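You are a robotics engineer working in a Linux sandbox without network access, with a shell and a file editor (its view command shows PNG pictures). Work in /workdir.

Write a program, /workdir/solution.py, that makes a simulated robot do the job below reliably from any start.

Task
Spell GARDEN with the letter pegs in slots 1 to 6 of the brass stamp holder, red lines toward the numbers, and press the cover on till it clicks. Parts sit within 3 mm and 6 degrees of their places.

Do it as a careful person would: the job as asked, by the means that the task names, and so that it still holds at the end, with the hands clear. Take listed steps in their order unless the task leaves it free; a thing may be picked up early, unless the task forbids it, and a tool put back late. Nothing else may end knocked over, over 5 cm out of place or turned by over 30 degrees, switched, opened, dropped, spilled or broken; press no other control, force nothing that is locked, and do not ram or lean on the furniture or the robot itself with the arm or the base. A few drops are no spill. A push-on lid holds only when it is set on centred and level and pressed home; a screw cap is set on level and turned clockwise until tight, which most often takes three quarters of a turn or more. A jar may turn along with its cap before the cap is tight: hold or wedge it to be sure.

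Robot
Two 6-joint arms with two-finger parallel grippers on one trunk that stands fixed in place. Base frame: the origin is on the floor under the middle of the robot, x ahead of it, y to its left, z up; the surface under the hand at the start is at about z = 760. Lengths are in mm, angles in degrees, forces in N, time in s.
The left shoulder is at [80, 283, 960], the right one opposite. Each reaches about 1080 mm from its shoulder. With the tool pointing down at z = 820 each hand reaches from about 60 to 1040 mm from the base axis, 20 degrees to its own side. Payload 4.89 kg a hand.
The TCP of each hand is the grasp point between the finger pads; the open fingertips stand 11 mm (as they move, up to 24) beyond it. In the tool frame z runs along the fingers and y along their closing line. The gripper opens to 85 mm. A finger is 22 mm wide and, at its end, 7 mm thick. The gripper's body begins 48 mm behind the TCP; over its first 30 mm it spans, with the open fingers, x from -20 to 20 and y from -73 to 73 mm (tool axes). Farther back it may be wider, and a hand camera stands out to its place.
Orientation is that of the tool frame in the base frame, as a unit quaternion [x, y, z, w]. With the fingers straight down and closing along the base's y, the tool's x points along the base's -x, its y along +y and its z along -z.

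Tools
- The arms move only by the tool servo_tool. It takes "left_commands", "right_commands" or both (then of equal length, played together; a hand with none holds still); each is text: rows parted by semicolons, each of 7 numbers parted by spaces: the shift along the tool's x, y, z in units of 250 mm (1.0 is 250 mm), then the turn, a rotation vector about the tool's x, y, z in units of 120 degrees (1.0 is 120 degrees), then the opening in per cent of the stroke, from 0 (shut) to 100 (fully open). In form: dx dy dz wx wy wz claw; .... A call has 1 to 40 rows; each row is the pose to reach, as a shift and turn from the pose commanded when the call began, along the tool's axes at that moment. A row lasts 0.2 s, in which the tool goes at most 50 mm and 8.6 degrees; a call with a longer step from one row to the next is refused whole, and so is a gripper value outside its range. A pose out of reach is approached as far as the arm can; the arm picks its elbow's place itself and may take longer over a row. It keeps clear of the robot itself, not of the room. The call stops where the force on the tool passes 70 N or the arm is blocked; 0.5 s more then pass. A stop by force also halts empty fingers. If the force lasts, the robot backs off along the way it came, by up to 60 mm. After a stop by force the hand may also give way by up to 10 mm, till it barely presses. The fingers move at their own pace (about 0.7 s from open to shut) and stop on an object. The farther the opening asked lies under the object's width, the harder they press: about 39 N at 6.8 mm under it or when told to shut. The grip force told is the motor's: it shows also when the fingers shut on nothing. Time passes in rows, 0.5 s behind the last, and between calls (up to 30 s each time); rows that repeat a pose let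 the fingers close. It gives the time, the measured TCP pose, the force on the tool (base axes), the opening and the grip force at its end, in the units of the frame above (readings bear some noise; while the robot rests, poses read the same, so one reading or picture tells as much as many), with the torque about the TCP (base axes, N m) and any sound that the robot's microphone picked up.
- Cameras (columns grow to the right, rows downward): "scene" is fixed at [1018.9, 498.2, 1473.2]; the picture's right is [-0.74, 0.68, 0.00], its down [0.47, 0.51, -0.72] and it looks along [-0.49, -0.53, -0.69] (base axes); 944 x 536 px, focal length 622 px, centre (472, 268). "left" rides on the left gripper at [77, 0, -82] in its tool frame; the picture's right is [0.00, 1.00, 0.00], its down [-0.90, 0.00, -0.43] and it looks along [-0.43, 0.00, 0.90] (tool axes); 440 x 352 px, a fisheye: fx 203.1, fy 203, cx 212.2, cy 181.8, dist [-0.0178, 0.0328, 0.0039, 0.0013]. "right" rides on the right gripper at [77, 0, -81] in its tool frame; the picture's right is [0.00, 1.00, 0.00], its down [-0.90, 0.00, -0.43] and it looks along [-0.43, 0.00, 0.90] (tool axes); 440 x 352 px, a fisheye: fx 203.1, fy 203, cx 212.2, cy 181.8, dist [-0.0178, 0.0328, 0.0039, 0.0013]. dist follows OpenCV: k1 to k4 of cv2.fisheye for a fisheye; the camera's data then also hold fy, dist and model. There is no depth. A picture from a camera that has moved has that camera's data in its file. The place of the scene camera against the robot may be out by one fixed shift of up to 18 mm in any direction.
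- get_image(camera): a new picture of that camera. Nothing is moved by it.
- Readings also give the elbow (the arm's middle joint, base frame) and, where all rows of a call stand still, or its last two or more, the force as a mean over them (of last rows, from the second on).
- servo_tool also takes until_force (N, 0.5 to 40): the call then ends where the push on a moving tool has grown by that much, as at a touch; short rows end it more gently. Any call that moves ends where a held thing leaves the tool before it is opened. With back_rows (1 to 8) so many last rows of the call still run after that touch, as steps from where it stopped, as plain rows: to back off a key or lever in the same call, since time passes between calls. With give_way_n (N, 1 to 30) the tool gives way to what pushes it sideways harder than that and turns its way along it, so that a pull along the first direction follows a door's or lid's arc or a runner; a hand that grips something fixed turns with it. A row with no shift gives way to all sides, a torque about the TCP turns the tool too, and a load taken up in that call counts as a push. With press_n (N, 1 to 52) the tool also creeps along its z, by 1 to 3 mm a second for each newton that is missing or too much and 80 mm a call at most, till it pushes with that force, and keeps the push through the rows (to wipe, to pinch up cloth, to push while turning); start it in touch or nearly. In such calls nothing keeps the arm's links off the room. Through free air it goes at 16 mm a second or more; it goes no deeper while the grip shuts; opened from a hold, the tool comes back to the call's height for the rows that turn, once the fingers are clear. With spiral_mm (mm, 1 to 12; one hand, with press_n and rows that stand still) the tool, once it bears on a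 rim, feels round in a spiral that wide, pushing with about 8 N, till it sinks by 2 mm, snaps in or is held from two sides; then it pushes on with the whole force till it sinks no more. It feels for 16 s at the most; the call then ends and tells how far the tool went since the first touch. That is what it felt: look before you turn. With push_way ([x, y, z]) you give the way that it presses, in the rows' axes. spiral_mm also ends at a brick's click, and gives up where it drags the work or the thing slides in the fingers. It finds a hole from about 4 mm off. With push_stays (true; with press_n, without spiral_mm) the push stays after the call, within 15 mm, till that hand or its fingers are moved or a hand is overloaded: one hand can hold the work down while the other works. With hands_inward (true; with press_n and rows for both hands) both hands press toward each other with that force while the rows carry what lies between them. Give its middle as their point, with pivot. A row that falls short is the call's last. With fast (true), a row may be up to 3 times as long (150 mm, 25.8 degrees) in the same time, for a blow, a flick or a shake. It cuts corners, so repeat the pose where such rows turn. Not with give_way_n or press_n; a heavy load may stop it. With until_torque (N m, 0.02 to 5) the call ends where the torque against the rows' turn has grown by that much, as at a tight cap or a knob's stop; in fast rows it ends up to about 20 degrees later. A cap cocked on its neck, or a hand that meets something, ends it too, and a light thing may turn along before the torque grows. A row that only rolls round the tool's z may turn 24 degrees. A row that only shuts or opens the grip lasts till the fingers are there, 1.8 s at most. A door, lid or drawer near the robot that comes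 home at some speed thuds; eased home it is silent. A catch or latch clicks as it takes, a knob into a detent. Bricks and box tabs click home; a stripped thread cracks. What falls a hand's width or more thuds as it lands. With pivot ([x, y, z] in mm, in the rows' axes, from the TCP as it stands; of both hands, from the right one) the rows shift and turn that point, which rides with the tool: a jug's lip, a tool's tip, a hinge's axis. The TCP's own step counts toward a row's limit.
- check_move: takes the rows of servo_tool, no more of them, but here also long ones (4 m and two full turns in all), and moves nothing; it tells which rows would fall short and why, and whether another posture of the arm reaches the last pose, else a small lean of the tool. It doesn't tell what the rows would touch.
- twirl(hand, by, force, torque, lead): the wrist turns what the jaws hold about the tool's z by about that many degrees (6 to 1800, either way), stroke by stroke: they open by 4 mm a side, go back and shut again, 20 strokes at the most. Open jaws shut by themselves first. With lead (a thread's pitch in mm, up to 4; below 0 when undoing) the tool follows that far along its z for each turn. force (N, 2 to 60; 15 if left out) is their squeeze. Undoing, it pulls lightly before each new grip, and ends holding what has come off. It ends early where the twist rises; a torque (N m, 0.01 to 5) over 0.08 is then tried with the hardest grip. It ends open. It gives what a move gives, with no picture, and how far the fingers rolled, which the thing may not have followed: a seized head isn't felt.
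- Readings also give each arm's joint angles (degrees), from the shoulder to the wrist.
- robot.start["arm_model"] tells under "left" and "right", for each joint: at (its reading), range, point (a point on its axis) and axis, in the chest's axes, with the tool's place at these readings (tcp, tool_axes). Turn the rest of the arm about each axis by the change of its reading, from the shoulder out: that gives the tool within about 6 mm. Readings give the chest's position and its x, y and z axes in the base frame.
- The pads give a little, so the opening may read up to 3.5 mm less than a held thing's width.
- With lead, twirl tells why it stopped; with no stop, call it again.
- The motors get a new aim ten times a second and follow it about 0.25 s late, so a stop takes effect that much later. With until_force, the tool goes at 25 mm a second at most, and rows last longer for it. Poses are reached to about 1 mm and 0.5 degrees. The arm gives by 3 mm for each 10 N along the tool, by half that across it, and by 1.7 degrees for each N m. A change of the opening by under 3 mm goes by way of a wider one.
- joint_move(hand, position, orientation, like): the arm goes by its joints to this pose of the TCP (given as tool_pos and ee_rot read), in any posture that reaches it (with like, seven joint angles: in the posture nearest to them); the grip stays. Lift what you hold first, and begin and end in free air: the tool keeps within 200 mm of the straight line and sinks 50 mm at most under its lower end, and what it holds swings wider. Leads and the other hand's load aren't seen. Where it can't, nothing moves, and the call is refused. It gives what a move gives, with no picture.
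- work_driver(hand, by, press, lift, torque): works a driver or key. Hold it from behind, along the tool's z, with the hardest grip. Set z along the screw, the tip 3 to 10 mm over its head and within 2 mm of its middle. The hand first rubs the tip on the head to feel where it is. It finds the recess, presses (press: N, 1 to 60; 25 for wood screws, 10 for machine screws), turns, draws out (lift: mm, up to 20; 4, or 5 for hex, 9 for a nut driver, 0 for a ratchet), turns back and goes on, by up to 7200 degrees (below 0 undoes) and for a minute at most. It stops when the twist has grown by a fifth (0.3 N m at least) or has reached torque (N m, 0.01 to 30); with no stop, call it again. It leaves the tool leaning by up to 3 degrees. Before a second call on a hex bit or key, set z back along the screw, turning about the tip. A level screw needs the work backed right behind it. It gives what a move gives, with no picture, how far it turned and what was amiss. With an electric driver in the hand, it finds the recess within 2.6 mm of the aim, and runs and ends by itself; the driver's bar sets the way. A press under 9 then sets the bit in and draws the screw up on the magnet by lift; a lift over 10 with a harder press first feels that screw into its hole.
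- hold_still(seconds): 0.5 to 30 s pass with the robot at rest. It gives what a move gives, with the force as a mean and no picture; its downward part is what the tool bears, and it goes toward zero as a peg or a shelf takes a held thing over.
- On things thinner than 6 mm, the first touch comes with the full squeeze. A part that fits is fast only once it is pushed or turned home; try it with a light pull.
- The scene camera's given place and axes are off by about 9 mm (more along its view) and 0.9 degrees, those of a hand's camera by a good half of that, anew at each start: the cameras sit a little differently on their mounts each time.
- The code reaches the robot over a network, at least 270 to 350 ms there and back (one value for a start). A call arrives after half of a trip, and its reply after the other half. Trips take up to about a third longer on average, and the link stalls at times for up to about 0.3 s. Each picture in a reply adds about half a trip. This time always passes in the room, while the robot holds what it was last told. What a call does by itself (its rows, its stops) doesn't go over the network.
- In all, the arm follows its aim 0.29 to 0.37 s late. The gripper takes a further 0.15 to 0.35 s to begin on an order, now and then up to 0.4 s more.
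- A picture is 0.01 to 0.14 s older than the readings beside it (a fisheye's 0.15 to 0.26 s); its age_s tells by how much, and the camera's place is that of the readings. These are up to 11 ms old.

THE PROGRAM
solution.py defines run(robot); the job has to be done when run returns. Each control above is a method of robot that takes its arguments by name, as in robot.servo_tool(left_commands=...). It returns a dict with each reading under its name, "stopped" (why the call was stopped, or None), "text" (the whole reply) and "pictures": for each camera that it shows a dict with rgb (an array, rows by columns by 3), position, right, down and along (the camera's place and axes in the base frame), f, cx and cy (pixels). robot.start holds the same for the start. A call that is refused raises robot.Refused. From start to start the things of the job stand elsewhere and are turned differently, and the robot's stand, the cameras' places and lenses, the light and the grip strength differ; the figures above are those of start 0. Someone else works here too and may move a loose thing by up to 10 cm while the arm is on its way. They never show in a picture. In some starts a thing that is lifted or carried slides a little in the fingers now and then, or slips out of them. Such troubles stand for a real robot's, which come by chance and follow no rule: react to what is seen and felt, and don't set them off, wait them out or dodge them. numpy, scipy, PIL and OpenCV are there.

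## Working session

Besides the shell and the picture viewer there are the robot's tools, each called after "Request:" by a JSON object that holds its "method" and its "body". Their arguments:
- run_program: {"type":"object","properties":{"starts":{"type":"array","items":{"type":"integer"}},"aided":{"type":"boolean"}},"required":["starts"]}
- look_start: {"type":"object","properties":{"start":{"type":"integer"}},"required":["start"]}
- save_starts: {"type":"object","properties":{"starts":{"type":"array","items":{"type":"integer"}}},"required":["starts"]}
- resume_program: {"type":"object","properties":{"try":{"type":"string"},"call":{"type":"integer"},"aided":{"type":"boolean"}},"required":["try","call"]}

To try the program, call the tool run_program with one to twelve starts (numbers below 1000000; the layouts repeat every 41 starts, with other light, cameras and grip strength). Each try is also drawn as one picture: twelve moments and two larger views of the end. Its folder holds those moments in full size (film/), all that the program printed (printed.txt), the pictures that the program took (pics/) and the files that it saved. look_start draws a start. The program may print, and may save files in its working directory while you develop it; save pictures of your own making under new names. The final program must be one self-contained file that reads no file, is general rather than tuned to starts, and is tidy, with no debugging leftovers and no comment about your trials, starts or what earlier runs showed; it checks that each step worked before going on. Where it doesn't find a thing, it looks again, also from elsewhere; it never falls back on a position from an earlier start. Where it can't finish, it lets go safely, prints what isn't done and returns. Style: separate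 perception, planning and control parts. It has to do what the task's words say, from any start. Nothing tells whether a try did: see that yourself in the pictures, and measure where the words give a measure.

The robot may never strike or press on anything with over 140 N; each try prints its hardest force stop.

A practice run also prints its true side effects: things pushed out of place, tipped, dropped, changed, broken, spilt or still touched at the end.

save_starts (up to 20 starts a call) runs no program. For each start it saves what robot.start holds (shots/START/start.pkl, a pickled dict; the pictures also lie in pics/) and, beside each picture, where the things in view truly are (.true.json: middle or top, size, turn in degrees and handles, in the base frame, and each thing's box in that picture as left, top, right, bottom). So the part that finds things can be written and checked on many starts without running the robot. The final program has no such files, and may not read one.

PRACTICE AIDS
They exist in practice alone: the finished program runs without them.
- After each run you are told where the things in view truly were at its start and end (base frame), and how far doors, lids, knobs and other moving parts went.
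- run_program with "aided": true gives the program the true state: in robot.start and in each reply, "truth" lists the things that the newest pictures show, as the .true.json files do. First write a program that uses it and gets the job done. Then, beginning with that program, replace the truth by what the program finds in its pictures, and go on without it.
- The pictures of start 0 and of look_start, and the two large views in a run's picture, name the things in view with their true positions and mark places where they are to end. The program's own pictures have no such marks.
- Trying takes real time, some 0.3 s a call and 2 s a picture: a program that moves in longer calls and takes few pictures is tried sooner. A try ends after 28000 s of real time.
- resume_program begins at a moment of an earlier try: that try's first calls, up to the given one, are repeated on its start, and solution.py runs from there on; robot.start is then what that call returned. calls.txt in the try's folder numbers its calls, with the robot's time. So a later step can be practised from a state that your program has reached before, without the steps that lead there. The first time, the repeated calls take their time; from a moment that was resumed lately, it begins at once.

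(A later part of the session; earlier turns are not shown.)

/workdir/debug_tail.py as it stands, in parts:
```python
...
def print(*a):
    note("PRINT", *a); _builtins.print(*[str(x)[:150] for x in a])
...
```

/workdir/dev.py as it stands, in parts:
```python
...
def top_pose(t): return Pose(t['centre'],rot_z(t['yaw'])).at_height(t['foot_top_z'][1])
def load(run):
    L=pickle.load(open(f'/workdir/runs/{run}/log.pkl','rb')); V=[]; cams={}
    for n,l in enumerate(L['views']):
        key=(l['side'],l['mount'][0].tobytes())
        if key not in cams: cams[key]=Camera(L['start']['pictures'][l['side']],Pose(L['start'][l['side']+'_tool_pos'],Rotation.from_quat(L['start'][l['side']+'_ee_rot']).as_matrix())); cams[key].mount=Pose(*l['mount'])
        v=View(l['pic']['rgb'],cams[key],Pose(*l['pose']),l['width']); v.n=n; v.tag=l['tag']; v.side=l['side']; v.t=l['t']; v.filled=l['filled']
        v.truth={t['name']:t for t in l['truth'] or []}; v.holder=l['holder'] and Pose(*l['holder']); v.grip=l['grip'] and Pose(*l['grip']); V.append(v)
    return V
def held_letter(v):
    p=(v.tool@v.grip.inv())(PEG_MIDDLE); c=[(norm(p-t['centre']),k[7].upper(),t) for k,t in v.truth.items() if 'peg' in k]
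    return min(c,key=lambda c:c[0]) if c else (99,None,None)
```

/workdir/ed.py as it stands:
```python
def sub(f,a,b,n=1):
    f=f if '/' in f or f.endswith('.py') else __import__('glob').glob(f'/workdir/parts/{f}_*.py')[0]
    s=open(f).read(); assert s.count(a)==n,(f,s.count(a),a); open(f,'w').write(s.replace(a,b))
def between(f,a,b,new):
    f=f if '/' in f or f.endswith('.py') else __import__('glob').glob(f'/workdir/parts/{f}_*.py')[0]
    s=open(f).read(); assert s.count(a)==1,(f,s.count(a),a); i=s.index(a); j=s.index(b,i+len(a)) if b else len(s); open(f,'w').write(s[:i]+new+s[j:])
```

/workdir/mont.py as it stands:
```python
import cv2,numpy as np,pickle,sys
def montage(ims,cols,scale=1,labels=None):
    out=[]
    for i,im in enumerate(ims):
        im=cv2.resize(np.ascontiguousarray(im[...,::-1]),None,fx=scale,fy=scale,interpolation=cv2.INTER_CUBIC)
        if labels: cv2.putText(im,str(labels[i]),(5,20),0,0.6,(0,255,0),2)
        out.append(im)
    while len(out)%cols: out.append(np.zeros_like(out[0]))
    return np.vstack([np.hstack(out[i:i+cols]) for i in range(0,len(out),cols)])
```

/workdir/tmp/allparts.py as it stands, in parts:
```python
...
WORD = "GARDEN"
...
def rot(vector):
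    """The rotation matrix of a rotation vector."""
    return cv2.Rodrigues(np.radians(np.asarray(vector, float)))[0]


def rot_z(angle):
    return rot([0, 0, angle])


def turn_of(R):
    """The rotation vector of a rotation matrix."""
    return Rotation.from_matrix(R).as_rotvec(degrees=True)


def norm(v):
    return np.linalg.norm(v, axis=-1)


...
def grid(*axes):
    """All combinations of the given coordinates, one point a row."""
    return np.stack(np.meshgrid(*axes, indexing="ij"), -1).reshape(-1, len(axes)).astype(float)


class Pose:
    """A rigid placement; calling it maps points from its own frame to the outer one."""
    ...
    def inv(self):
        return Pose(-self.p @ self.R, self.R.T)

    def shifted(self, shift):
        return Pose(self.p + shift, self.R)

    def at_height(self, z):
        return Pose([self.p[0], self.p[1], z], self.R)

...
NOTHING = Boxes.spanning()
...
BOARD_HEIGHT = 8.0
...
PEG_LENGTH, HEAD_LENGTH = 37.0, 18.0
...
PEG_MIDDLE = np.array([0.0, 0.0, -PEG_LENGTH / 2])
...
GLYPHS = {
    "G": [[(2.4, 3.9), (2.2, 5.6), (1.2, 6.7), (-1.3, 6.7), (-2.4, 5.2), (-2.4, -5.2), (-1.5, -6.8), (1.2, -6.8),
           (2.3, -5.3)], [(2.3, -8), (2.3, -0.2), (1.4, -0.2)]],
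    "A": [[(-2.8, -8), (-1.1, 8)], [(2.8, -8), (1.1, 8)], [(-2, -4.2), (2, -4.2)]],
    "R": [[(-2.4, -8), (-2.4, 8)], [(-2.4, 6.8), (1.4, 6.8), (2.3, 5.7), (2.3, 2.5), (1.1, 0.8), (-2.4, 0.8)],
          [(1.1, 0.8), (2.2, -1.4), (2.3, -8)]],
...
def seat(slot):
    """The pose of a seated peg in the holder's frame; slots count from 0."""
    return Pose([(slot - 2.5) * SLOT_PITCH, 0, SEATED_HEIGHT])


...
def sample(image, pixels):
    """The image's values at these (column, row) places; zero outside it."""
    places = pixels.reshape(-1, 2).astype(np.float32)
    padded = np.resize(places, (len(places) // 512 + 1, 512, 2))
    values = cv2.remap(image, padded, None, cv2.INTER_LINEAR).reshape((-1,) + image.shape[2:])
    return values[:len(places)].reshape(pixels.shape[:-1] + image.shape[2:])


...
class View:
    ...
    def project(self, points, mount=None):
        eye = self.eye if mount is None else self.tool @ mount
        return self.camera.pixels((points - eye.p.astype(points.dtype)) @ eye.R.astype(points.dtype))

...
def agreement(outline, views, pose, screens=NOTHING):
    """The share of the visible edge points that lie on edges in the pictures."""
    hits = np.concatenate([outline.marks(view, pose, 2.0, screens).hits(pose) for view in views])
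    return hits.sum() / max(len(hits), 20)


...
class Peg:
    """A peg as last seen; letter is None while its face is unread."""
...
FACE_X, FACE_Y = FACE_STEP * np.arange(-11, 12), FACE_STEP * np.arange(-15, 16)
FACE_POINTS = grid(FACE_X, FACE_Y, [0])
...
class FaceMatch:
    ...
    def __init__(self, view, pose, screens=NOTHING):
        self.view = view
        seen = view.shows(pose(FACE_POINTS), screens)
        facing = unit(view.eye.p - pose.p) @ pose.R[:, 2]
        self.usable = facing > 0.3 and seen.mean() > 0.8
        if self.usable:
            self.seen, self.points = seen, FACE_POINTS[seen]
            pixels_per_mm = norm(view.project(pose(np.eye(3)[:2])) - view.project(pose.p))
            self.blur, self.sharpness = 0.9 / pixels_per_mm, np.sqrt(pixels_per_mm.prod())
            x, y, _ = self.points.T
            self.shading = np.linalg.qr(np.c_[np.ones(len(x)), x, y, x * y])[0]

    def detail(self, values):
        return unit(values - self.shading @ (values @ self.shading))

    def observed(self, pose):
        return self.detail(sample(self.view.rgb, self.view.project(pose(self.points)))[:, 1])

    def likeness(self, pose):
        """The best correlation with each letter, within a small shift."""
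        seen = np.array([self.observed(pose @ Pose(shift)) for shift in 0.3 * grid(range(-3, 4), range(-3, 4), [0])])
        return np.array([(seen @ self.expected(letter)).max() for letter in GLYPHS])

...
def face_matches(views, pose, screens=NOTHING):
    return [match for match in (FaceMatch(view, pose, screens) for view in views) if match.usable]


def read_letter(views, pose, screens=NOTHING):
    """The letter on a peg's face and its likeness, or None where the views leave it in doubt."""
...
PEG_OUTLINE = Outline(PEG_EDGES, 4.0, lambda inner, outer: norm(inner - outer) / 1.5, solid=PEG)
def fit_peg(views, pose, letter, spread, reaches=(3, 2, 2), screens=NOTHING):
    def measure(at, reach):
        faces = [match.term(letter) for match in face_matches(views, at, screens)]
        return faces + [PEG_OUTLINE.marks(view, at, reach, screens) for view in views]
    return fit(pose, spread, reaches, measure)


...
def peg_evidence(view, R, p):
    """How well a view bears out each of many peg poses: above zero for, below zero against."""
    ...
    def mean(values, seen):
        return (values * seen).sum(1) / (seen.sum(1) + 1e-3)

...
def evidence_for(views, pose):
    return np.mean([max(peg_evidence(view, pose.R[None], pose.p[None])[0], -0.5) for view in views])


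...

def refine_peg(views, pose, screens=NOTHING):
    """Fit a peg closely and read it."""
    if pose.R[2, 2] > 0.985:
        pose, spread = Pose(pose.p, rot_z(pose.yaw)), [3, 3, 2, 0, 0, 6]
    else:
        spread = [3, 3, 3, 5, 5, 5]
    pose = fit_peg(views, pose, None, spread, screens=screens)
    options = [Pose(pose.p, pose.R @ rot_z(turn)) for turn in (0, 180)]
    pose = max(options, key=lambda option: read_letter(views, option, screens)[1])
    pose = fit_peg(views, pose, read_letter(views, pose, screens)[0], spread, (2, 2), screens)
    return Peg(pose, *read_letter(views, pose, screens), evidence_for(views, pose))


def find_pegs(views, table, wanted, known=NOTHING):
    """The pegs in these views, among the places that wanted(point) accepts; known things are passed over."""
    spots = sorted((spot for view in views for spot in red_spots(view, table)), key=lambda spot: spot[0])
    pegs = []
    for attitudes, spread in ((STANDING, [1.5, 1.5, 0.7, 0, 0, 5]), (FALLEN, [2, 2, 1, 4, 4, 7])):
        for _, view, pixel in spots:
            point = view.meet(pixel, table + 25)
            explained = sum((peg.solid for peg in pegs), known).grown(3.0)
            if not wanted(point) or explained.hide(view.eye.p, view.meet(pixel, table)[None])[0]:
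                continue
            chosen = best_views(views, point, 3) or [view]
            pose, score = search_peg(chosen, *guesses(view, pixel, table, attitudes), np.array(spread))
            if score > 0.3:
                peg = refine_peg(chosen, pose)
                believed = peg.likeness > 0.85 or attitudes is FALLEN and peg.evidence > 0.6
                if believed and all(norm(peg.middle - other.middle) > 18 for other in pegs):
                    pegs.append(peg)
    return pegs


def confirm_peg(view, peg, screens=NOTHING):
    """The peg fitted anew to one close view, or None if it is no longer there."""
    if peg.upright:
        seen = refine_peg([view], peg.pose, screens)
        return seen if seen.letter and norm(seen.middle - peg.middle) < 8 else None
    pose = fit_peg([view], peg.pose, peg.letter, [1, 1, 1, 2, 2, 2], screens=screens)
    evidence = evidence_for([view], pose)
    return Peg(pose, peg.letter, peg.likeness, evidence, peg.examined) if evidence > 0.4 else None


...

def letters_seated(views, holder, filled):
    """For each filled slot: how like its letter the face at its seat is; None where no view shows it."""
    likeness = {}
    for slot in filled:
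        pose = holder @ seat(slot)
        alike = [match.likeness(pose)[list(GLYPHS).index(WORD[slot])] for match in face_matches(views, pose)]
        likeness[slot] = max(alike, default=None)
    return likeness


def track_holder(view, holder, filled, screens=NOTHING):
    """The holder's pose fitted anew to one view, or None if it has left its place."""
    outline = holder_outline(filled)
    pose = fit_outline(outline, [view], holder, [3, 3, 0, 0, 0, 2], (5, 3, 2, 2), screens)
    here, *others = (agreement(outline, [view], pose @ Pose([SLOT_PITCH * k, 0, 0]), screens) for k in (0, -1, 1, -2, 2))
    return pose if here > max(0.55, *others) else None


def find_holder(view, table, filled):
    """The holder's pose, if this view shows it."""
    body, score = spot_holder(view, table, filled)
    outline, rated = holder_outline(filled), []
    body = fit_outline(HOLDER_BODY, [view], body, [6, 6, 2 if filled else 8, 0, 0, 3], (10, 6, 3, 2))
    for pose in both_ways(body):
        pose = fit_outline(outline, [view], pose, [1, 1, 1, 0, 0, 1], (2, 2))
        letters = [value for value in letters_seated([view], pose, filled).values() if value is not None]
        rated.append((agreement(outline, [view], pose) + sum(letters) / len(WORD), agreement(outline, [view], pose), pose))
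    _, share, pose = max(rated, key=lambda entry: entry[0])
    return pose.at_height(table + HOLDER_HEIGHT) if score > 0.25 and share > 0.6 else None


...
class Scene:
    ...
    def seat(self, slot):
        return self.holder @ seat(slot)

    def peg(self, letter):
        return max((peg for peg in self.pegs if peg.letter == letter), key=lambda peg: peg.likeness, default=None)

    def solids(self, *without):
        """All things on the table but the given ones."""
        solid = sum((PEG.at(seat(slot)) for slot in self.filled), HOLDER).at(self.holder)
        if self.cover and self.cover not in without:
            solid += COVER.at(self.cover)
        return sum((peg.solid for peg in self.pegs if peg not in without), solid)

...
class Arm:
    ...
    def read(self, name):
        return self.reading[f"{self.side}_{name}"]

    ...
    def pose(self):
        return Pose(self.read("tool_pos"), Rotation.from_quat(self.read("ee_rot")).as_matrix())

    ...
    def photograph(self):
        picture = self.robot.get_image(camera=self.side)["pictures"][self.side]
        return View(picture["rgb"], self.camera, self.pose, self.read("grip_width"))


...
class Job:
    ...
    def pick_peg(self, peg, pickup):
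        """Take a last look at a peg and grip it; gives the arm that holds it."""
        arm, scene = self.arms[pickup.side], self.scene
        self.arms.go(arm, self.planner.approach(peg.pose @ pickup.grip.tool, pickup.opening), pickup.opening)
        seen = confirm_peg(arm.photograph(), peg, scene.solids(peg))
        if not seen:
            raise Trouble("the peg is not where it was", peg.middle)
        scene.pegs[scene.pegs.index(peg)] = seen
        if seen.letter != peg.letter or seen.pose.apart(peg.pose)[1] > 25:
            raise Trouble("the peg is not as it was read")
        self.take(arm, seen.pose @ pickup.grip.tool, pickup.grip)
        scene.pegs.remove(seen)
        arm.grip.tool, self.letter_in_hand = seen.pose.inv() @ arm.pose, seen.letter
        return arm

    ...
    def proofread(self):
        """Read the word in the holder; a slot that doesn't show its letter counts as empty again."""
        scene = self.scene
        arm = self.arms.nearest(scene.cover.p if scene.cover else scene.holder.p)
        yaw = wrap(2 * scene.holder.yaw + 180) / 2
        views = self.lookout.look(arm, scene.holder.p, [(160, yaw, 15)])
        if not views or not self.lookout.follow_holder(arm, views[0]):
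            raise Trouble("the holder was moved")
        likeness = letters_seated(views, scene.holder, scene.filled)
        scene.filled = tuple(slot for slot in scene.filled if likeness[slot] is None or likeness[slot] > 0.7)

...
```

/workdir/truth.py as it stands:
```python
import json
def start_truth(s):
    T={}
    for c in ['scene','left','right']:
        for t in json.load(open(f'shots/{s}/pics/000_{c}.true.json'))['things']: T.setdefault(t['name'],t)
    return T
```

```bash
cd /workdir && python - <<'EOF'
from ed import *
sub('e','''    def observed(self, pose):
        return self.detail(sample(self.view.rgb, self.view.project(pose(self.points)))[:, 1])
''','''    def observed(self, pose):
        """The print on the face: its brightness as a share of what it would be without the strokes."""
        face = sample(self.view.rgb, self.view.project(pose(FACE_POINTS)))[:, 1].reshape(len(FACE_X), -1) + 5
        blank = cv2.morphologyEx(face, cv2.MORPH_CLOSE, cv2.getStructuringElement(cv2.MORPH_ELLIPSE, (9, 15)))
        return self.detail((face / blank).ravel()[self.seen])
''')
sub('e','''            self.seen, self.points = seen, FACE_POINTS[seen]
''','''            self.seen = seen
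''')
sub('e','x, y, _ = self.points.T','x, y, _ = FACE_POINTS[seen].T')
EOF
cat > t19.py <<'EOF'
from dev import *
for run in ['012_start0','012_start22']:
    for v in load(run):
        if 'sight_peg' in v.tag:
            e=v.tool@v.grip.inv(); d,L,t=held_letter(v)
            r=v.tool.inv()@e
            off=r(PEG_MIDDLE*.5)[1]
            e2=v.tool@r.shifted([0,-off,0])
            if not L: print(v.n,'no truth'); continue
            T=v.tool.inv()(np.array(t['centre'],float))
            inh=lambda p: v.tool.inv()(p(PEG_MIDDLE))-T
            a=fit_peg([v],e2,L,[1.5,.7,.2,.2,.2,1]); b=fit_peg([v],e2,L,[3,.7,3,.7,6,1])
            print(run[4:],v.n,v.side[0],L,'z%.0f'%v.tool.p[2],'true',T,t['tilt'],'exp',inh(e2),'tight',inh(a),'free',inh(b),'%.1f'%turn_of((e2.inv()@b).R)[1],'like %.2f %.2f'%(read_letter([v],a)[1],read_letter([v],b)[1]),'agr %.2f %.2f'%(agreement(PEG_OUTLINE,[v],a),agreement(PEG_OUTLINE,[v],b)))
EOF
python t19.py
```

```text
start0 41 l G z869 true [-0.69  0.11 32.09] 0 exp [-0.69 -0.11 -0.13] tight [-0.93 -0.27 -0.16] free [-0.62 -0.33 -0.21] -1.1 like 0.93 0.94 agr 0.74 0.71
start0 43 l G z868 true [ 0.64  0.14 31.8 ] 0 exp [-0.67 -0.21 -0.17] tight [-1.05 -0.27 -0.13] free [ 0.3  -0.33 -0.81] -2.8 like 0.92 0.94 agr 0.58 0.58
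start0 45 l G z871 true [ 0.93 -0.2  31.  ] 1 exp [-0.72  0.13  0.01] tight [-1.06  0.08 -0.  ] free [-0.19  0.06 -0.57] -1.4 like 0.96 0.96 agr 0.58 0.58
start0 47 l G z870 true [ 0.65  0.34 35.7 ] 1 exp [-0.53 -0.38 -4.36] tight [ 0.17 -0.49 -4.27] free [-0.4  -0.55 -3.97] 1.1 like 0.83 0.84 agr 0.69 0.69
start0 54 r A z875 true [-3.56  0.45 35.  ] 1 exp [ 0.24 -0.39 -0.27] tight [ 0.25 -0.57 -0.25] free [ 1.22 -0.65 -0.36] -2.6 like 0.97 0.98 agr 0.58 0.69
start0 55 r A z838 true [-3.08  0.24 34.61] 2 exp [ 0.79 -0.3   0.16] tight [ 0.55 -0.56  0.11] free [ 1.1  -0.58 -0.09] -1.4 like 0.98 0.98 agr 0.47 0.60
start0 66 r R z870 true [-1.46 -0.44 32.5 ] 0 exp [-0.35  0.42 -0.63] tight [ 0.34  0.23 -0.64] free [ 1.36  0.15 -0.65] -3.4 like 0.94 0.95 agr 0.37 0.75
start0 68 r R z870 true [-2.65 -0.64 30.99] 0 exp [-0.2   0.65  0.17] tight [-0.22  0.5   0.16] free [ 0.91  0.45 -0.34] -2.5 like 0.96 0.97 agr 0.46 0.62
start0 70 r R z870 true [-0.89 -0.29 33.79] 0 exp [-0.33  0.3  -2.78] tight [ 0.19 -0.03 -2.69] free [ 1.32  0.06 -3.1 ] -1.9 like 0.80 0.81 agr 0.43 0.58
start0 72 r R z872 true [-2.76  0.11 32.49] 0 exp [ 1.32 -0.11 -1.36] tight [ 0.67 -0.31 -1.4 ] free [ 1.92 -0.41 -1.92] -2.6 like 0.96 0.96 agr 0.51 0.35
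start0 74 r R z869 true [-3.22  0.37 32.  ] 0 exp [ 1.32 -0.37 -0.85] tight [ 1.16 -0.59 -0.88] free [ 2.08 -0.72 -1.29] -2.0 like 0.96 0.97 agr 0.40 0.34
start0 84 l D z870 true [-0.84 -0.05 32.5 ] 0 exp [-0.75  0.01 -0.54] tight [-1.21  0.07 -0.58] free [-0.36  0.04 -1.09] -1.6 like 0.96 0.96 agr 0.53 0.68
start0 90 r D z869 true [-0.05 -0.58 31.  ] 0 exp [-0.39  0.55  0.49] tight [-0.47  0.38  0.52] free [ 0.96  0.4  -0.  ] -3.6 like 0.95 0.96 agr 0.53 0.58
start0 92 l E z867 true [ 1.85 -0.46 30.09] 1 exp [-1.27  0.45  0.27] tight [-0.92  0.46  0.3 ] free [-0.66  0.46  0.11] -0.4 like 0.96 0.96 agr 0.68 0.67
start0 94 l E z870 true [ 0.68  0.16 32.5 ] 0 exp [-0.7  -0.21 -1.  ] tight [-0.4  -0.26 -1.  ] free [ 0.   -0.25 -1.23] -1.0 like 0.97 0.98 agr 0.61 0.64
start0 96 l E z869 true [ 0.3  -0.47 32.8 ] 1 exp [ 0.61  0.41 -1.71] tight [ 0.42  0.32 -1.72] free [ 0.95  0.28 -2.1 ] -1.1 like 0.97 0.97 agr 0.61 0.62
start0 98 l E z870 true [-1.19  0.13 33.5 ] 0 exp [ 0.57 -0.19 -1.56] tight [ 0.25 -0.23 -1.59] free [ 1.04 -0.29 -2.12] -1.6 like 0.97 0.98 agr 0.51 0.56
start0 100 l E z870 true [ 0.64  0.41 32.8 ] 0 exp [-0.15 -0.46 -1.13] tight [-0.25 -0.51 -1.13] free [ 0.75 -0.63 -1.46] -2.5 like 0.98 0.98 agr 0.42 0.61
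start0 102 r N z869 true [-1.13  0.44 31.19] 0 exp [ 0.7  -0.48  0.08] tight [ 0.52 -0.61  0.08] free [ 1.52 -0.71 -0.42] -2.4 like 0.95 0.96 agr 0.56 0.64
start0 104 r N z871 true [-1.07 -0.29 32.1 ] 0 exp [-0.08  0.29  0.46] tight [-0.05  0.15  0.43] free [1.   0.08 0.11] -3.2 like 0.95 0.97 agr 0.53 0.75
start0 105 r N z837 true [-1.25  0.08 32.86] 4 exp [-0.64 -0.09  2.38] tight [-0.87 -0.01  2.38] free [-0.21 -0.08  1.41] 0.2 like 0.97 0.97 agr 0.69 0.69
start0 109 l G z869 true [ 5.24 -0.66 31.67] 0 exp [-0.16  0.59 -0.48] tight [-0.47  0.53 -0.45] free [ 0.01  0.48 -0.92] -0.8 like 0.90 0.90 agr 0.57 0.55
start0 110 l G z833 true [ 5.55 -0.29 31.85] 1 exp [-0.61  0.08 -0.8 ] tight [-0.68 -0.04 -0.81] free [-0.78 -0.2  -0.97] 0.9 like 0.88 0.87 agr 0.51 0.48
start0 117 r R z875 true [-3.06 -0.33 34.11] 1 exp [-0.03  0.34  0.93] tight [-0.21  0.27  0.93] free [1.57 0.28 0.25] -4.1 like 0.95 0.96 agr 0.42 0.78
start0 119 r R z871 true [-1.87  0.4  32.69] 0 exp [ 0.28 -0.38  0.26] tight [ 0.08 -0.46  0.26] free [ 1.   -0.5  -0.25] -1.9 like 0.94 0.95 agr 0.46 0.64
start0 135 r D z878 true [-0.53 -0.04 36.  ] 0 exp [ 0.48  0.06 -0.13] tight [ 0.47 -0.04 -0.12] free [ 0.93  0.04 -0.16] -1.6 like 0.90 0.91 agr 0.55 0.63
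start0 137 r D z870 true [ 0.44  0.06 31.3 ] 0 exp [-0.71 -0.04 -0.02] tight [-0.72 -0.21  0.01] free [-0.21 -0.22  0.1 ] -1.8 like 0.93 0.94 agr 0.58 0.50
start0 139 r D z872 true [-0.2   0.08 32.4 ] 0 exp [ 0.44 -0.06  0.09] tight [ 0.41 -0.28  0.12] free [ 0.94 -0.41 -0.1 ] -1.2 like 0.92 0.92 agr 0.56 0.42
start0 144 r D z869 true [-0.18  0.38 32.  ] 0 exp [-0.06 -0.33 -0.13] tight [ 0.01 -0.53 -0.14] free [ 0.43 -0.47 -0.34] -1.3 like 0.93 0.94 agr 0.67 0.64
start0 146 l E z868 true [ 0.03  0.16 30.7 ] 1 exp [-0.63 -0.14 -0.91] tight [-0.49 -0.13 -0.9 ] free [ 0.02 -0.1  -1.26] -0.8 like 0.97 0.97 agr 0.59 0.59
start0 148 l E z871 true [ 1.91 -0.24 31.74] 0 exp [ 0.58  0.26 -0.45] tight [ 0.56  0.2  -0.46] free [ 1.21  0.19 -0.84] -1.7 like 0.95 0.96 agr 0.71 0.55
start0 150 l E z874 true [ 0.66  0.29 33.02] 1 exp [ 0.19 -0.25 -1.  ] tight [ 0.19 -0.25 -0.99] free [ 0.9  -0.28 -1.36] -1.5 like 0.97 0.97 agr 0.53 0.69
start0 152 l E z872 true [ 1.83 -0.26 32.14] 1 exp [-0.26  0.31 -1.49] tight [-0.17  0.34 -1.49] free [ 0.6   0.27 -1.93] -1.8 like 0.96 0.97 agr 0.55 0.67
start0 154 l E z871 true [ 1.68 -0.2  32.44] 1 exp [-0.2   0.27 -1.06] tight [ 0.23  0.33 -1.02] free [ 0.54  0.23 -1.15] -0.8 like 0.97 0.97 agr 0.62 0.60
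start0 164 r R z870 true [-0.72 -0.11 31.4 ] 0 exp [-0.45  0.09  0.65] tight [-0.64 -0.01  0.64] free [0.65 0.02 0.04] -2.8 like 0.94 0.96 agr 0.38 0.78
start0 170 r R z871 true [-2.12  0.21 31.69] 0 exp [-0.5  -0.24 -0.06] tight [-0.61 -0.36 -0.07] free [ 0.21 -0.4  -0.36] -2.1 like 0.96 0.96 agr 0.26 0.44
start0 172 r R z870 true [-1.15 -0.26 32.4 ] 0 exp [-0.51  0.24 -0.02] tight [-0.79  0.14 -0.01] free [ 0.07  0.02 -0.45] -1.9 like 0.95 0.96 agr 0.46 0.49
start0 174 r R z870 true [-1.88 -0.14 30.09] 0 exp [-0.48  0.14  1.66] tight [-0.4   0.09  1.67] free [1.21 0.01 1.14] -3.8 like 0.95 0.96 agr 0.38 0.71
start0 176 r D z869 true [ 1.02  0.35 32.1 ] 0 exp [-0.15 -0.34 -0.19] tight [-0.34 -0.49 -0.21] free [ 1.01 -0.63 -0.85] -3.1 like 0.90 0.93 agr 0.33 0.60
start0 178 r D z869 true [ 0.01 -0.52 31.4 ] 0 exp [-0.57  0.51 -0.05] tight [-0.45  0.34 -0.05] free [ 0.24  0.35 -0.2 ] -2.1 like 0.91 0.93 agr 0.58 0.64
start0 180 r D z869 true [-0.57 -0.42 34.2 ] 0 exp [ 0.25  0.41 -2.64] tight [ 0.69  0.27 -2.61] free [-0.1   0.2  -2.09] 2.1 like 0.88 0.87 agr 0.56 0.69
start0 182 r D z870 true [-2.43 -0.03 32.  ] 0 exp [ 1.42  0.02 -1.22] tight [ 1.29 -0.27 -1.22] free [ 1.8  -0.25 -1.46] -1.1 like 0.95 0.96 agr 0.63 0.44
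start0 184 r D z870 true [-0.64 -0.15 33.7 ] 0 exp [ 1.04  0.13 -1.73] tight [ 1.12 -0.13 -1.78] free [ 1.77 -0.04 -2.05] -1.8 like 0.90 0.93 agr 0.53 0.50
start0 186 l E z871 true [ 3.49  0.2  31.15] 0 exp [-0.74 -0.13  0.03] tight [-0.88 -0.02  0.  ] free [-0.65 -0.   -0.24] -0.1 like 0.96 0.96 agr 0.57 0.55
start0 188 l E z873 true [ 2.02 -0.36 33.03] 1 exp [ 0.21  0.38 -0.39] tight [ 0.07  0.38 -0.4 ] free [ 0.69  0.35 -0.78] -1.3 like 0.95 0.96 agr 0.69 0.57
start0 190 l E z872 true [ 1.32 -0.3  35.52] 1 exp [ 0.01  0.38 -4.11] tight [ 0.47  0.18 -4.  ] free [ 0.37  0.21 -4.21] 2.0 like 0.78 0.82 agr 0.55 0.57
start0 192 l E z872 true [-0.53  0.41 34.79] 0 exp [ 1.64 -0.37 -3.31] tight [ 1.76 -0.43 -3.3 ] free [ 1.65 -0.49 -3.18] 0.1 like 0.95 0.95 agr 0.50 0.50
start0 194 l E z869 true [ 0.3   0.57 34.8 ] 1 exp [ 1.78 -0.51 -3.54] tight [ 2.11 -0.57 -3.52] free [ 2.17 -0.6  -3.33] -0.7 like 0.94 0.95 agr 0.64 0.67
start22 22 l G z871 true [ 0.33 -0.46 31.7 ] 0 exp [-0.59  0.44  0.66] tight [-1.26  0.43  0.64] free [ 0.09  0.3  -0.14] -2.3 like 0.95 0.96 agr 0.64 0.81
start22 24 r G z871 true [ 0.71 -0.12 32.41] 0 exp [-0.89  0.08  0.2 ] tight [-0.83  0.7   0.21] free [ 0.02  0.75 -0.48] -1.0 like 0.95 0.96 agr 0.57 0.59
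start22 26 r G z870 true [ 1.39  0.49 31.41] 0 exp [-0.82 -0.5   0.21] tight [-0.81  0.09  0.2 ] free [-0.06  0.18 -0.6 ] -0.6 like 0.95 0.95 agr 0.73 0.66
start22 28 r G z869 true [ 0.47 -0.3  30.1 ] 0 exp [-0.51  0.31  1.2 ] tight [-0.84  1.    1.21] free [0.23 0.98 0.28] -1.3 like 0.95 0.96 agr 0.70 0.73
start22 30 r G z870 true [ 0.41  0.24 30.31] 1 exp [-0.84 -0.27  1.28] tight [-1.33  0.33  1.27] free [-0.18  0.37 -0.09] -0.2 like 0.94 0.96 agr 0.78 0.64
start22 45 l A z868 true [-1.9  -0.34 30.09] 1 exp [0.06 0.3  0.08] tight [-0.65  0.28  0.04] free [ 1.21  0.15 -1.38] -1.9 like 0.96 0.97 agr 0.62 0.62
start22 46 l A z831 true [-1.34 -0.17 29.79] 1 exp [-1.17  0.07  0.17] tight [-1.08 -0.05  0.18] free [-0.57 -0.1  -0.26] -0.6 like 0.96 0.96 agr 0.71 0.65
start22 48 l A z869 true [ 0.49  0.13 31.2 ] 0 exp [-0.95 -0.16  0.38] tight [-1.16 -0.05  0.35] free [-0.4  -0.16 -0.25] -0.8 like 0.95 0.95 agr 0.75 0.64
start22 50 l A z870 true [-0.16  0.32 31.3 ] 1 exp [-0.06 -0.35  0.92] tight [-0.49 -0.37  0.85] free [-0.02 -0.31  0.07] 0.3 like 0.96 0.96 agr 0.67 0.58
start22 51 l A z834 true [ 0.46  0.64 31.8 ] 0 exp [-0.57 -0.53 -0.55] tight [-0.57 -0.49 -0.52] free [-0.45 -0.52 -0.8 ] 0.3 like 0.96 0.96 agr 0.42 0.44
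start22 53 l A z870 true [ 0.63 -0.01 31.4 ] 0 exp [-0.61 -0.04  0.47] tight [-0.59 -0.1   0.47] free [-0.3  -0.11  0.16] -0.3 like 0.96 0.96 agr 0.92 0.89
start22 55 l A z869 true [ 0.65 -0.81 30.4 ] 0 exp [-1.41  0.79  0.65] tight [-1.35  0.78  0.64] free [-1.4   0.71  0.63] 0.2 like 0.96 0.96 agr 0.82 0.76
start22 61 r R z869 true [ 0.26 -0.04 29.8 ] 0 exp [-0.01  0.04  0.3 ] tight [-0.2   0.61  0.31] free [ 0.33  0.6  -0.04] -0.9 like 0.97 0.97 agr 0.68 0.66
start22 62 r R z923 true [ 1.04  0.5  30.3 ] 0 exp [-0.87 -0.59 -0.2 ] tight [-0.86 -0.03 -0.22] free [-1.01  0.02 -0.22] 0.6 like 0.96 0.96 agr 0.77 0.76
start22 63 r R z868 true [ 0.75  0.45 29.9 ] 1 exp [-0.58 -0.55  0.19] tight [-0.64  0.07  0.17] free [-0.63  0.16 -0.31] 1.2 like 0.97 0.97 agr 0.65 0.75
start22 64 r R z832 true [ 0.44 -0.19 30.21] 1 exp [-0.69  0.12 -0.1 ] tight [-0.73  0.82 -0.07] free [-0.77  0.84 -0.4 ] 1.0 like 0.97 0.97 agr 0.59 0.53
start22 66 l R z869 true [-0.3   0.17 29.6 ] 1 exp [-0.45 -0.17  0.89] tight [-1.13 -0.37  0.86] free [-0.43 -0.48 -0.08] 0.2 like 0.96 0.97 agr 0.68 0.71
start22 68 l R z869 true [ 0.02 -0.15 30.4 ] 0 exp [-0.64  0.16  0.81] tight [-0.77  0.17  0.77] free [-0.58  0.09  0.24] 0.8 like 0.96 0.97 agr 0.51 0.59
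start22 69 l R z833 true [ 0.63 -0.29 31.12] 1 exp [-1.56  0.29  0.05] tight [-1.6   0.32  0.04] free [-0.52  0.28 -0.67] -1.5 like 0.97 0.97 agr 0.62 0.64
start22 76 r D z866 true [-3.03  0.33 29.02] 0 exp [-0.23 -0.39  0.42] tight [-0.27  0.34  0.42] free [ 0.65  0.36 -0.3 ] -1.0 like 0.95 0.96 agr 0.44 0.37
start22 78 l D z867 true [-2.56  0.62 30.88] 0 exp [ 0.34 -0.61 -0.71] tight [-0.14 -0.62 -0.74] free [ 0.68 -0.67 -1.32] -1.2 like 0.96 0.96 agr 0.38 0.56
start22 80 l D z869 true [-2.78 -0.44 31.27] 0 exp [-0.09  0.44 -0.1 ] tight [-0.23  0.37 -0.17] free [ 0.94  0.53 -0.92] -1.6 like 0.96 0.96 agr 0.26 0.29
start22 82 l D z869 true [-2.66 -0.1  30.97] 0 exp [-0.07  0.11  0.29] tight [-0.1   0.13  0.26] free [ 1.38  0.13 -0.62] -2.2 like 0.96 0.96 agr 0.50 0.62
start22 84 l D z869 true [-1.53  0.81 31.39] 0 exp [-0.66 -0.81 -0.45] tight [-0.77 -0.87 -0.47] free [ 0.41 -0.82 -1.14] -2.1 like 0.96 0.96 agr 0.35 0.62
start22 86 l E z870 true [ 0.79  0.41 30.81] 1 exp [-0.6  -0.36  1.18] tight [-0.94 -0.46  1.12] free [-0.05 -0.41 -0.06] -0.0 like 0.95 0.96 agr 0.83 0.75
start22 88 l E z869 true [ 0.16 -0.21 31.41] 1 exp [-0.76  0.22  0.38] tight [-1.15  0.14  0.3 ] free [ 0.25  0.14 -0.77] -2.0 like 0.96 0.97 agr 0.71 0.75
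start22 93 l E z870 true [ 0.64  0.2  31.4 ] 1 exp [-0.88 -0.19  0.1 ] tight [-0.29 -0.29  0.12] free [-0.14 -0.29 -0.15] 0.1 like 0.96 0.97 agr 0.83 0.78
start22 95 l E z870 true [ 0.26 -0.43 31.5 ] 0 exp [-0.39  0.44 -0.38] tight [-0.28  0.43 -0.37] free [ 0.08  0.3  -0.63] -0.6 like 0.96 0.96 agr 0.72 0.72
start22 101 r N z870 true [-1.27  0.32 34.38] 1 exp [ 0.41 -0.26 -2.87] tight [ 1.3   0.28 -2.81] free [ 1.45  0.2  -2.8 ] -0.4 like 0.96 0.96 agr 0.60 0.55
start22 102 r N z835 true [-0.77  0.51 33.89] 0 exp [ 0.75 -0.55 -2.15] tight [ 0.76  0.02 -2.13] free [ 1.36  0.02 -2.31] -1.3 like 0.97 0.97 agr 0.43 0.48
start22 103 r N z835 true [-1.14 -0.07 33.7 ] 0 exp [ 1.27  0.03 -1.86] tight [ 1.31  0.59 -1.86] free [ 1.66  0.62 -1.99] -0.8 like 0.97 0.97 agr 0.39 0.42
start22 107 r G z869 true [-0.23  0.56 30.19] 1 exp [-1.33 -0.47  1.16] tight [-1.63  0.16  1.13] free [-0.76  0.2   0.4 ] -0.9 like 0.94 0.94 agr 0.64 0.64
start22 109 r G z869 true [ 0.72 -0.2  30.22] 1 exp [-1.07  0.28  1.32] tight [-1.51  1.    1.28] free [-0.06  0.9   0.02] -1.6 like 0.94 0.96 agr 0.82 0.80
start22 111 r G z869 true [ 1.54 -0.07 30.11] 0 exp [-1.68  0.11  1.17] tight [-1.9   0.67  1.12] free [-0.93  0.65  0.3 ] -1.0 like 0.94 0.95 agr 0.67 0.73
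start22 113 r G z869 true [ 1.07 -0.07 29.61] 0 exp [-1.37  0.12  1.57] tight [-1.47  0.75  1.52] free [-0.15  0.84  0.53] -1.8 like 0.95 0.95 agr 0.80 0.73
start22 115 r G z869 true [ 1.67  0.21 30.31] 0 exp [-1.72 -0.18  1.12] tight [-1.97  0.52  1.11] free [-0.64  0.47  0.02] -1.7 like 0.95 0.96 agr 0.80 0.86
start22 117 l A z869 true [ 1.63  0.19 31.11] 0 exp [-0.66 -0.16  0.32] tight [-1.44 -0.09  0.27] free [-0.5  -0.25 -1.06] 0.2 like 0.94 0.96 agr 0.94 0.76
start22 119 l A z869 true [ 2.04 -0.13 32.42] 0 exp [-0.89  0.17 -1.43] tight [ 0.23  0.13 -1.32] free [-0.25  0.15 -0.84] 0.3 like 0.96 0.96 agr 0.60 0.74
start22 121 l A z872 true [ 0.94  0.58 33.51] 0 exp [ 0.8  -0.5  -1.11] tight [ 0.46 -0.47 -1.13] free [ 1.14 -0.53 -1.87] -0.4 like 0.96 0.97 agr 0.83 0.79
start22 126 l A z872 true [ 2.97  0.01 31.51] 0 exp [-0.23 -0.    0.12] tight [-0.57 -0.07  0.1 ] free [ 0.52 -0.17 -0.88] -1.2 like 0.95 0.96 agr 0.71 0.79
start22 128 l D z870 true [-1.34 -0.26 31.11] 1 exp [-0.8   0.25 -0.1 ] tight [-0.73  0.23 -0.11] free [-0.08  0.15 -0.64] -0.8 like 0.95 0.96 agr 0.68 0.53
start22 130 l D z870 true [-1.4   0.37 31.7 ] 0 exp [-0.52 -0.35  0.06] tight [-0.92 -0.56  0.02] free [-0.12 -0.45 -0.87] -0.4 like 0.95 0.96 agr 0.53 0.35
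start22 132 l D z870 true [-1.88  0.37 31.59] 0 exp [-0.56 -0.35 -0.35] tight [-0.63 -0.5  -0.38] free [-0.29 -0.41 -0.57] -0.6 like 0.96 0.97 agr 0.56 0.53
start22 134 l D z870 true [-2.67 -0.43 32.59] 0 exp [ 0.06  0.45 -0.89] tight [-0.19  0.44 -0.88] free [ 1.38  0.25 -1.87] -2.3 like 0.96 0.96 agr 0.59 0.59
start22 136 l D z870 true [-1.62  0.32 31.79] 0 exp [-0.6  -0.33 -0.26] tight [-0.61 -0.34 -0.27] free [-0.05 -0.4  -0.71] -1.0 like 0.96 0.96 agr 0.50 0.44
start22 138 l E z870 true [ 2.06  0.13 32.2 ] 0 exp [-0.06 -0.12 -0.33] tight [ 0.12 -0.25 -0.37] free [ 0.04 -0.25 -0.71] 1.3 like 0.97 0.97 agr 0.71 0.81
start22 140 l E z870 true [ 2.44 -0.35 31.9 ] 1 exp [-0.53  0.35  0.25] tight [-0.91  0.28  0.25] free [-0.1   0.3  -0.85] 0.1 like 0.95 0.96 agr 0.74 0.74
start22 142 l E z870 true [ 2.48  0.28 30.7 ] 0 exp [-0.73 -0.27  0.69] tight [-0.87 -0.36  0.68] free [ 0.09 -0.38  0.01] -1.6 like 0.96 0.96 agr 0.64 0.76
start22 144 l E z871 true [ 1.89  0.54 35.  ] 1 exp [-0.17 -0.53 -2.74] tight [ 1.38 -0.65 -2.64] free [ 1.76 -0.67 -2.64] -0.6 like 0.97 0.97 agr 0.71 0.69
start22 145 l E z836 true [ 2.26 -0.67 34.97] 1 exp [ 0.19  0.71 -1.4 ] tight [ 0.14  0.59 -1.43] free [ 0.45  0.69 -2.12] 0.6 like 0.97 0.97 agr 0.62 0.57
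start22 149 r G z869 true [ 0.54  0.12 31.01] 1 exp [-0.17 -0.06  1.22] tight [-0.83  0.57  1.18] free [0.23 0.61 0.36] -1.5 like 0.94 0.95 agr 0.66 0.80
start22 151 r G z868 true [ 0.15 -0.07 29.41] 1 exp [-0.5   0.13  1.29] tight [-0.69  0.71  1.24] free [0.67 0.79 0.36] -2.2 like 0.95 0.96 agr 0.60 0.75
start22 153 r G z868 true [ 0.63  0.03 30.42] 0 exp [-0.78  0.06  1.39] tight [-0.93  0.78  1.38] free [0.16 0.76 0.22] -0.6 like 0.95 0.96 agr 0.83 0.69
start22 155 r G z869 true [ 0.41  0.6  31.  ] 0 exp [-0.77 -0.5   0.68] tight [-0.75  0.18  0.67] free [ 0.33  0.22 -0.19] -1.3 like 0.95 0.96 agr 0.51 0.64
start22 157 r G z868 true [-0.06  0.13 30.91] 1 exp [-0.29 -0.08  0.14] tight [-0.85  0.58  0.09] free [ 0.58  0.58 -1.06] -1.8 like 0.96 0.96 agr 0.68 0.80
start22 159 l A z869 true [ 1.12 -0.04 31.6 ] 0 exp [-0.87  0.05 -0.28] tight [-1.18  0.01 -0.31] free [-0.01 -0.03 -1.08] -1.9 like 0.96 0.96 agr 0.64 0.86
start22 161 l A z871 true [ 0.9  -0.23 34.4 ] 0 exp [ 0.69  0.22 -2.74] tight [ 0.74  0.18 -2.74] free [ 0.78  0.13 -3.03] 0.8 like 0.96 0.97 agr 0.57 0.62
start22 163 l A z871 true [ 1.02  0.34 33.6 ] 1 exp [ 0.51 -0.36 -1.42] tight [ 0.24 -0.38 -1.43] free [ 0.13 -0.39 -1.65] 0.9 like 0.97 0.97 agr 0.60 0.69
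start22 165 l A z870 true [ 1.7   0.21 33.4 ] 0 exp [-0.07 -0.22 -1.79] tight [-0.1  -0.3  -1.75] free [ 0.23 -0.29 -2.28] 0.3 like 0.96 0.96 agr 0.71 0.67
start22 167 l A z870 true [ 1.98 -0.01 33.1 ] 1 exp [-0.29 -0.03 -1.41] tight [-0.18 -0.14 -1.41] free [ 0.53 -0.22 -1.91] -1.1 like 0.96 0.96 agr 0.55 0.71
start22 169 l D z870 true [-0.63  0.01 32.1 ] 1 exp [ 0.34  0.03 -0.18] tight [-0.32  0.12 -0.23] free [ 0.93 -0.06 -1.26] -1.4 like 0.95 0.96 agr 0.64 0.58
start22 171 l D z870 true [ 0.68  0.11 31.4 ] 0 exp [-0.55 -0.12  0.16] tight [-0.54 -0.23  0.13] free [ 0.39 -0.22 -0.41] -1.6 like 0.95 0.96 agr 0.69 0.72
start22 173 l D z870 true [ 0.94 -0.31 31.  ] 0 exp [-0.71  0.3   0.21] tight [-1.06  0.37  0.19] free [-0.29  0.24 -0.55] -0.6 like 0.95 0.96 agr 0.72 0.53
start22 175 l D z870 true [-1.51 -0.21 33.59] 0 exp [ 1.08  0.21 -1.94] tight [ 1.42  0.08 -1.93] free [ 1.34  0.09 -1.74] -0.2 like 0.97 0.97 agr 0.47 0.47
start22 177 l D z870 true [-1.2   0.26 33.8 ] 0 exp [ 1.11 -0.25 -1.79] tight [ 1.06 -0.29 -1.78] free [ 1.61 -0.32 -2.13] -1.0 like 0.97 0.97 agr 0.42 0.33
```

```bash
cd /workdir && python - <<'EOF'
from ed import *
between('e','def refine_peg(','def find_pegs(','''def refine_peg(views, pose, screens=NOTHING, height_doubt=2.0):
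    """Fit a peg closely and read it."""
    if pose.R[2, 2] > 0.985:
        pose, spread = Pose(pose.p, rot_z(pose.yaw)), [3, 3, height_doubt, 0, 0, 6]
    else:
        spread = [3, 3, 3, 5, 5, 5]
    pose = fit_peg(views, pose, None, spread, screens=screens)
    options = [Pose(pose.p, pose.R @ rot_z(turn)) for turn in (0, 180)]
    pose = max(options, key=lambda option: read_letter(views, option, screens)[1])
    pose = fit_peg(views, pose, read_letter(views, pose, screens)[0], spread, (2, 2), screens)
    return Peg(pose, *read_letter(views, pose, screens), evidence_for(views, pose))


''')
between('e','def confirm_peg(','def letters_seated(','''def confirm_peg(view, peg, table, screens=NOTHING):
    """The peg fitted anew to one close view, or None if it is no longer there."""
    if peg.upright:
        standing = [peg.pose.at_height(level + PEG_LENGTH) for level in (table, table + BOARD_HEIGHT)]
        seen = max((refine_peg([view], pose, screens, 0.0) for pose in standing),
                   key=lambda option: option.likeness - norm(option.middle - peg.middle) / 300)
        seen = seen if seen.letter else refine_peg([view], peg.pose, screens)
        return seen if seen.letter and norm(seen.middle - peg.middle) < 10 else None
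    pose = fit_peg([view], peg.pose, peg.letter, [1, 1, 1, 2, 2, 2], screens=screens)
    evidence = evidence_for([view], pose)
    return Peg(pose, peg.letter, peg.likeness, evidence, peg.examined) if evidence > 0.4 else None


def find_held_peg(view, expected, letter):
    """The pose of a peg held across its y, which may have slid between the pads; None if it can't be read.

    One view hardly tells distance, so a slide along the peg is tried before one that is sideways or turns it.
    """
    lengthwise = grid([0], np.arange(-10, 6), [0])
    anyhow = grid(np.arange(-7.5, 8, 1.5), np.arange(-10.5, 6, 1.5), range(-24, 25, 6))
    for slides, spread in ((lengthwise, [0.4, 0.7, 2, 0.2, 0.3, 1]), (anyhow, [2, 0.7, 2, 0.5, 4, 1])):
        poses = [expected @ Pose([x, 0, z], rot([0, turn, 0])) for x, z, turn in slides]
        evidence = peg_evidence(view, [pose.R for pose in poses], [pose.p for pose in poses])
        pose = fit_peg([view], poses[(evidence - 0.02 * norm(slides)).argmax()], letter, spread)
        if face_likeness([view], pose, letter) > 0.86:
            return pose
    return None


def face_likeness(views, pose, letter):
    """How like this letter the face is in the view that shows it best; zero if none shows it."""
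    return max((match.likeness(pose)[list(GLYPHS).index(letter)] for match in face_matches(views, pose)), default=0.0)


''')
between('e','def letters_seated(','def track_holder(','''def letters_seated(views, holder, filled):
    return {slot: face_likeness(views, holder @ seat(slot), WORD[slot]) for slot in filled}


''')
sub('e','''        letters = [value for value in letters_seated([view], pose, filled).values() if value is not None]
''','''        letters = letters_seated([view], pose, filled).values()
''')
sub('h','if likeness[slot] is None or likeness[slot] > 0.7','if not 0 < likeness[slot] < 0.7')
sub('h','confirm_peg(arm.photograph(), peg, scene.solids(peg))','confirm_peg(arm.photograph(), peg, scene.table, scene.solids(peg))')
EOF
cat > t19.py <<'EOF'
from dev import *
for run in ['012_start0','012_start22']:
    V=load(run); E=[];F=[]
    for v in V:
        if 'sight_peg' in v.tag:
            e=v.tool@v.grip.inv(); d,L,t=held_letter(v)
            r=v.tool.inv()@e
            off=r(PEG_MIDDLE*.5)[1]
            e2=v.tool@r.shifted([0,-off,0])
            T=v.tool.inv()(np.array(t['centre'],float))
            inh=lambda p: v.tool.inv()(p(PEG_MIDDLE))-T
            a=find_held_peg(v,e2,L)
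            if a is None: print(v.n,'NONE'); continue
            E.append(inh(a))
            if np.abs(inh(e2)).max()>1.9 or np.abs(inh(a)).max()>1.6: print(run[4:],v.n,v.side[0],L,'true',T,t['tilt'],'exp',inh(e2),'fit',inh(a),turn_of((e2.inv()@a).R),'like %.2f'%face_likeness([v],a,L))
        if 'pick_peg' in v.tag:
            c=[(norm(v.tool([0,0,60])-t['centre']),k[7].upper(),t) for k,t in v.truth.items() if 'peg' in k and t['tilt']<3]
            if not c: continue
            d,L,t=min(c,key=lambda c:c[0])
            if d>15: continue
            p=top_pose(t)
            for dz in (-1,0,3,5):
                s=confirm_peg(v,Peg(p.shifted([.7,-.7,dz]),L),760.2)
                if not s or s.letter!=L or norm(s.pose.p-p.p)>2.2: print('confirm',v.n,L,dz,s and (s.letter,s.pose.p-p.p,s.likeness))
                if s: F.append(v.tool.R.T@(s.pose.p-p.p))
    print(np.mean(E,0),np.std(E,0),len(F),np.mean(F,0),np.std(F,0))
EOF
time python t19.py
```

```text
start0 47 l G true [ 0.65  0.34 35.7 ] 1 exp [-0.53 -0.38 -4.36] fit [-0.43 -0.51 -1.95] [-0.04  0.07  0.01] like 0.91
start0 70 r R true [-0.89 -0.29 33.79] 0 exp [-0.33  0.3  -2.78] fit [-0.34  0.24 -0.51] [-0.02 -0.07  0.64] like 0.93
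start0 72 r R true [-2.76  0.11 32.49] 0 exp [ 1.32 -0.11 -1.36] fit [ 1.31 -0.31 -2.18] [ 0.06 -0.09  0.04] like 0.95
start0 96 l E true [ 0.3  -0.47 32.8 ] 1 exp [ 0.61  0.41 -1.71] fit [ 0.58  0.37 -1.93] [ 0.18 -0.22  0.13] like 0.97
start0 98 l E true [-1.19  0.13 33.5 ] 0 exp [ 0.57 -0.19 -1.56] fit [ 0.61 -0.27 -2.08] [ 0.1  -0.24  0.11] like 0.97
start0 105 r N true [-1.25  0.08 32.86] 4 exp [-0.64 -0.09  2.38] fit [-0.67 -0.02  2.08] [-0.02 -0.03  0.29] like 0.97
start0 139 r D true [-0.2   0.08 32.4 ] 0 exp [ 0.44 -0.06  0.09] fit [ 0.55 -0.01  1.68] [-0.28 -4.97  0.18] like 0.94
start0 180 r D true [-0.57 -0.42 34.2 ] 0 exp [ 0.25  0.41 -2.64] fit [ 0.17  0.28 -1.87] [-0.07  0.39  0.5 ] like 0.88
start0 182 r D true [-2.43 -0.03 32.  ] 0 exp [ 1.42  0.02 -1.22] fit [ 1.6  -0.22 -1.77] [-0.01 -0.04  0.18] like 0.95
start0 184 r D true [-0.64 -0.15 33.7 ] 0 exp [ 1.04  0.13 -1.73] fit [ 1.11 -0.21 -3.33] [ 0.04  0.08 -0.29] like 0.89
190 NONE
start0 192 l E true [-0.53  0.41 34.79] 0 exp [ 1.64 -0.37 -3.31] fit [-1.27 -0.39 -1.2 ] [-0.11  1.69 -0.23] like 0.96
start0 194 l E true [ 0.3   0.57 34.8 ] 1 exp [ 1.78 -0.51 -3.54] fit [ 1.77 -0.55 -3.04] [ 0.08 -0.04  0.06] like 0.95
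[-0.02 -0.08 -0.61] [0.7  0.34 1.06] 200 [-0.22 -0.14 -0.2 ] [0.36 0.33 0.  ]
start22 101 r N true [-1.27  0.32 34.38] 1 exp [ 0.41 -0.26 -2.87] fit [ 0.51  0.38 -1.65] [ 0.08 -0.14  0.29] like 0.97
start22 102 r N true [-0.77  0.51 33.89] 0 exp [ 0.75 -0.55 -2.15] fit [ 0.77  0.04 -2.08] [ 0.   -0.16  0.44] like 0.97
start22 103 r N true [-1.14 -0.07 33.7 ] 0 exp [ 1.27  0.03 -1.86] fit [ 1.31  0.59 -1.85] [-0.01 -0.09  0.3 ] like 0.97
start22 111 r G true [ 1.54 -0.07 30.11] 0 exp [-1.68  0.11  1.17] fit [-1.66  0.75  0.8 ] [ 0.03 -0.17  0.42] like 0.95
start22 115 r G true [ 1.67  0.21 30.31] 0 exp [-1.72 -0.18  1.12] fit [-1.7   0.48  0.76] [ 0.04 -0.07  0.11] like 0.95
start22 144 l E true [ 1.89  0.54 35.  ] 1 exp [-0.17 -0.53 -2.74] fit [-0.03 -0.64 -0.32] [ 0.15 -0.19 -0.06] like 0.96
start22 145 l E true [ 2.26 -0.67 34.97] 1 exp [ 0.19  0.71 -1.4 ] fit [ 0.22  0.63 -1.61] [-0.07 -0.03  0.09] like 0.97
start22 161 l A true [ 0.9  -0.23 34.4 ] 0 exp [ 0.69  0.22 -2.74] fit [ 0.63  0.21 -2.68] [-0.09  0.21  0.07] like 0.96
start22 163 l A true [ 1.02  0.34 33.6 ] 1 exp [ 0.51 -0.36 -1.42] fit [ 0.44 -0.37 -1.7 ] [ 0.04  0.16 -0.28] like 0.96
start22 165 l A true [ 1.7   0.21 33.4 ] 0 exp [-0.07 -0.22 -1.79] fit [-0.11 -0.34 -1.79] [0.08 0.11 0.15] like 0.96
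start22 175 l D true [-1.51 -0.21 33.59] 0 exp [ 1.08  0.21 -1.94] fit [ 1.17  0.08 -1.6 ] [ 0.04 -0.03 -0.17] like 0.97
start22 177 l D true [-1.2   0.26 33.8 ] 0 exp [ 1.11 -0.25 -1.79] fit [ 1.18 -0.34 -1.9 ] [ 0.06 -0.16 -0.19] like 0.97
[-0.4   0.13 -0.27] [0.65 0.43 0.88] 228 [-0.31  0.07 -0.2 ] [0.33 0.4  0.  ]
real	0m58.884s
user	0m57.892s
sys	0m1.204s
```

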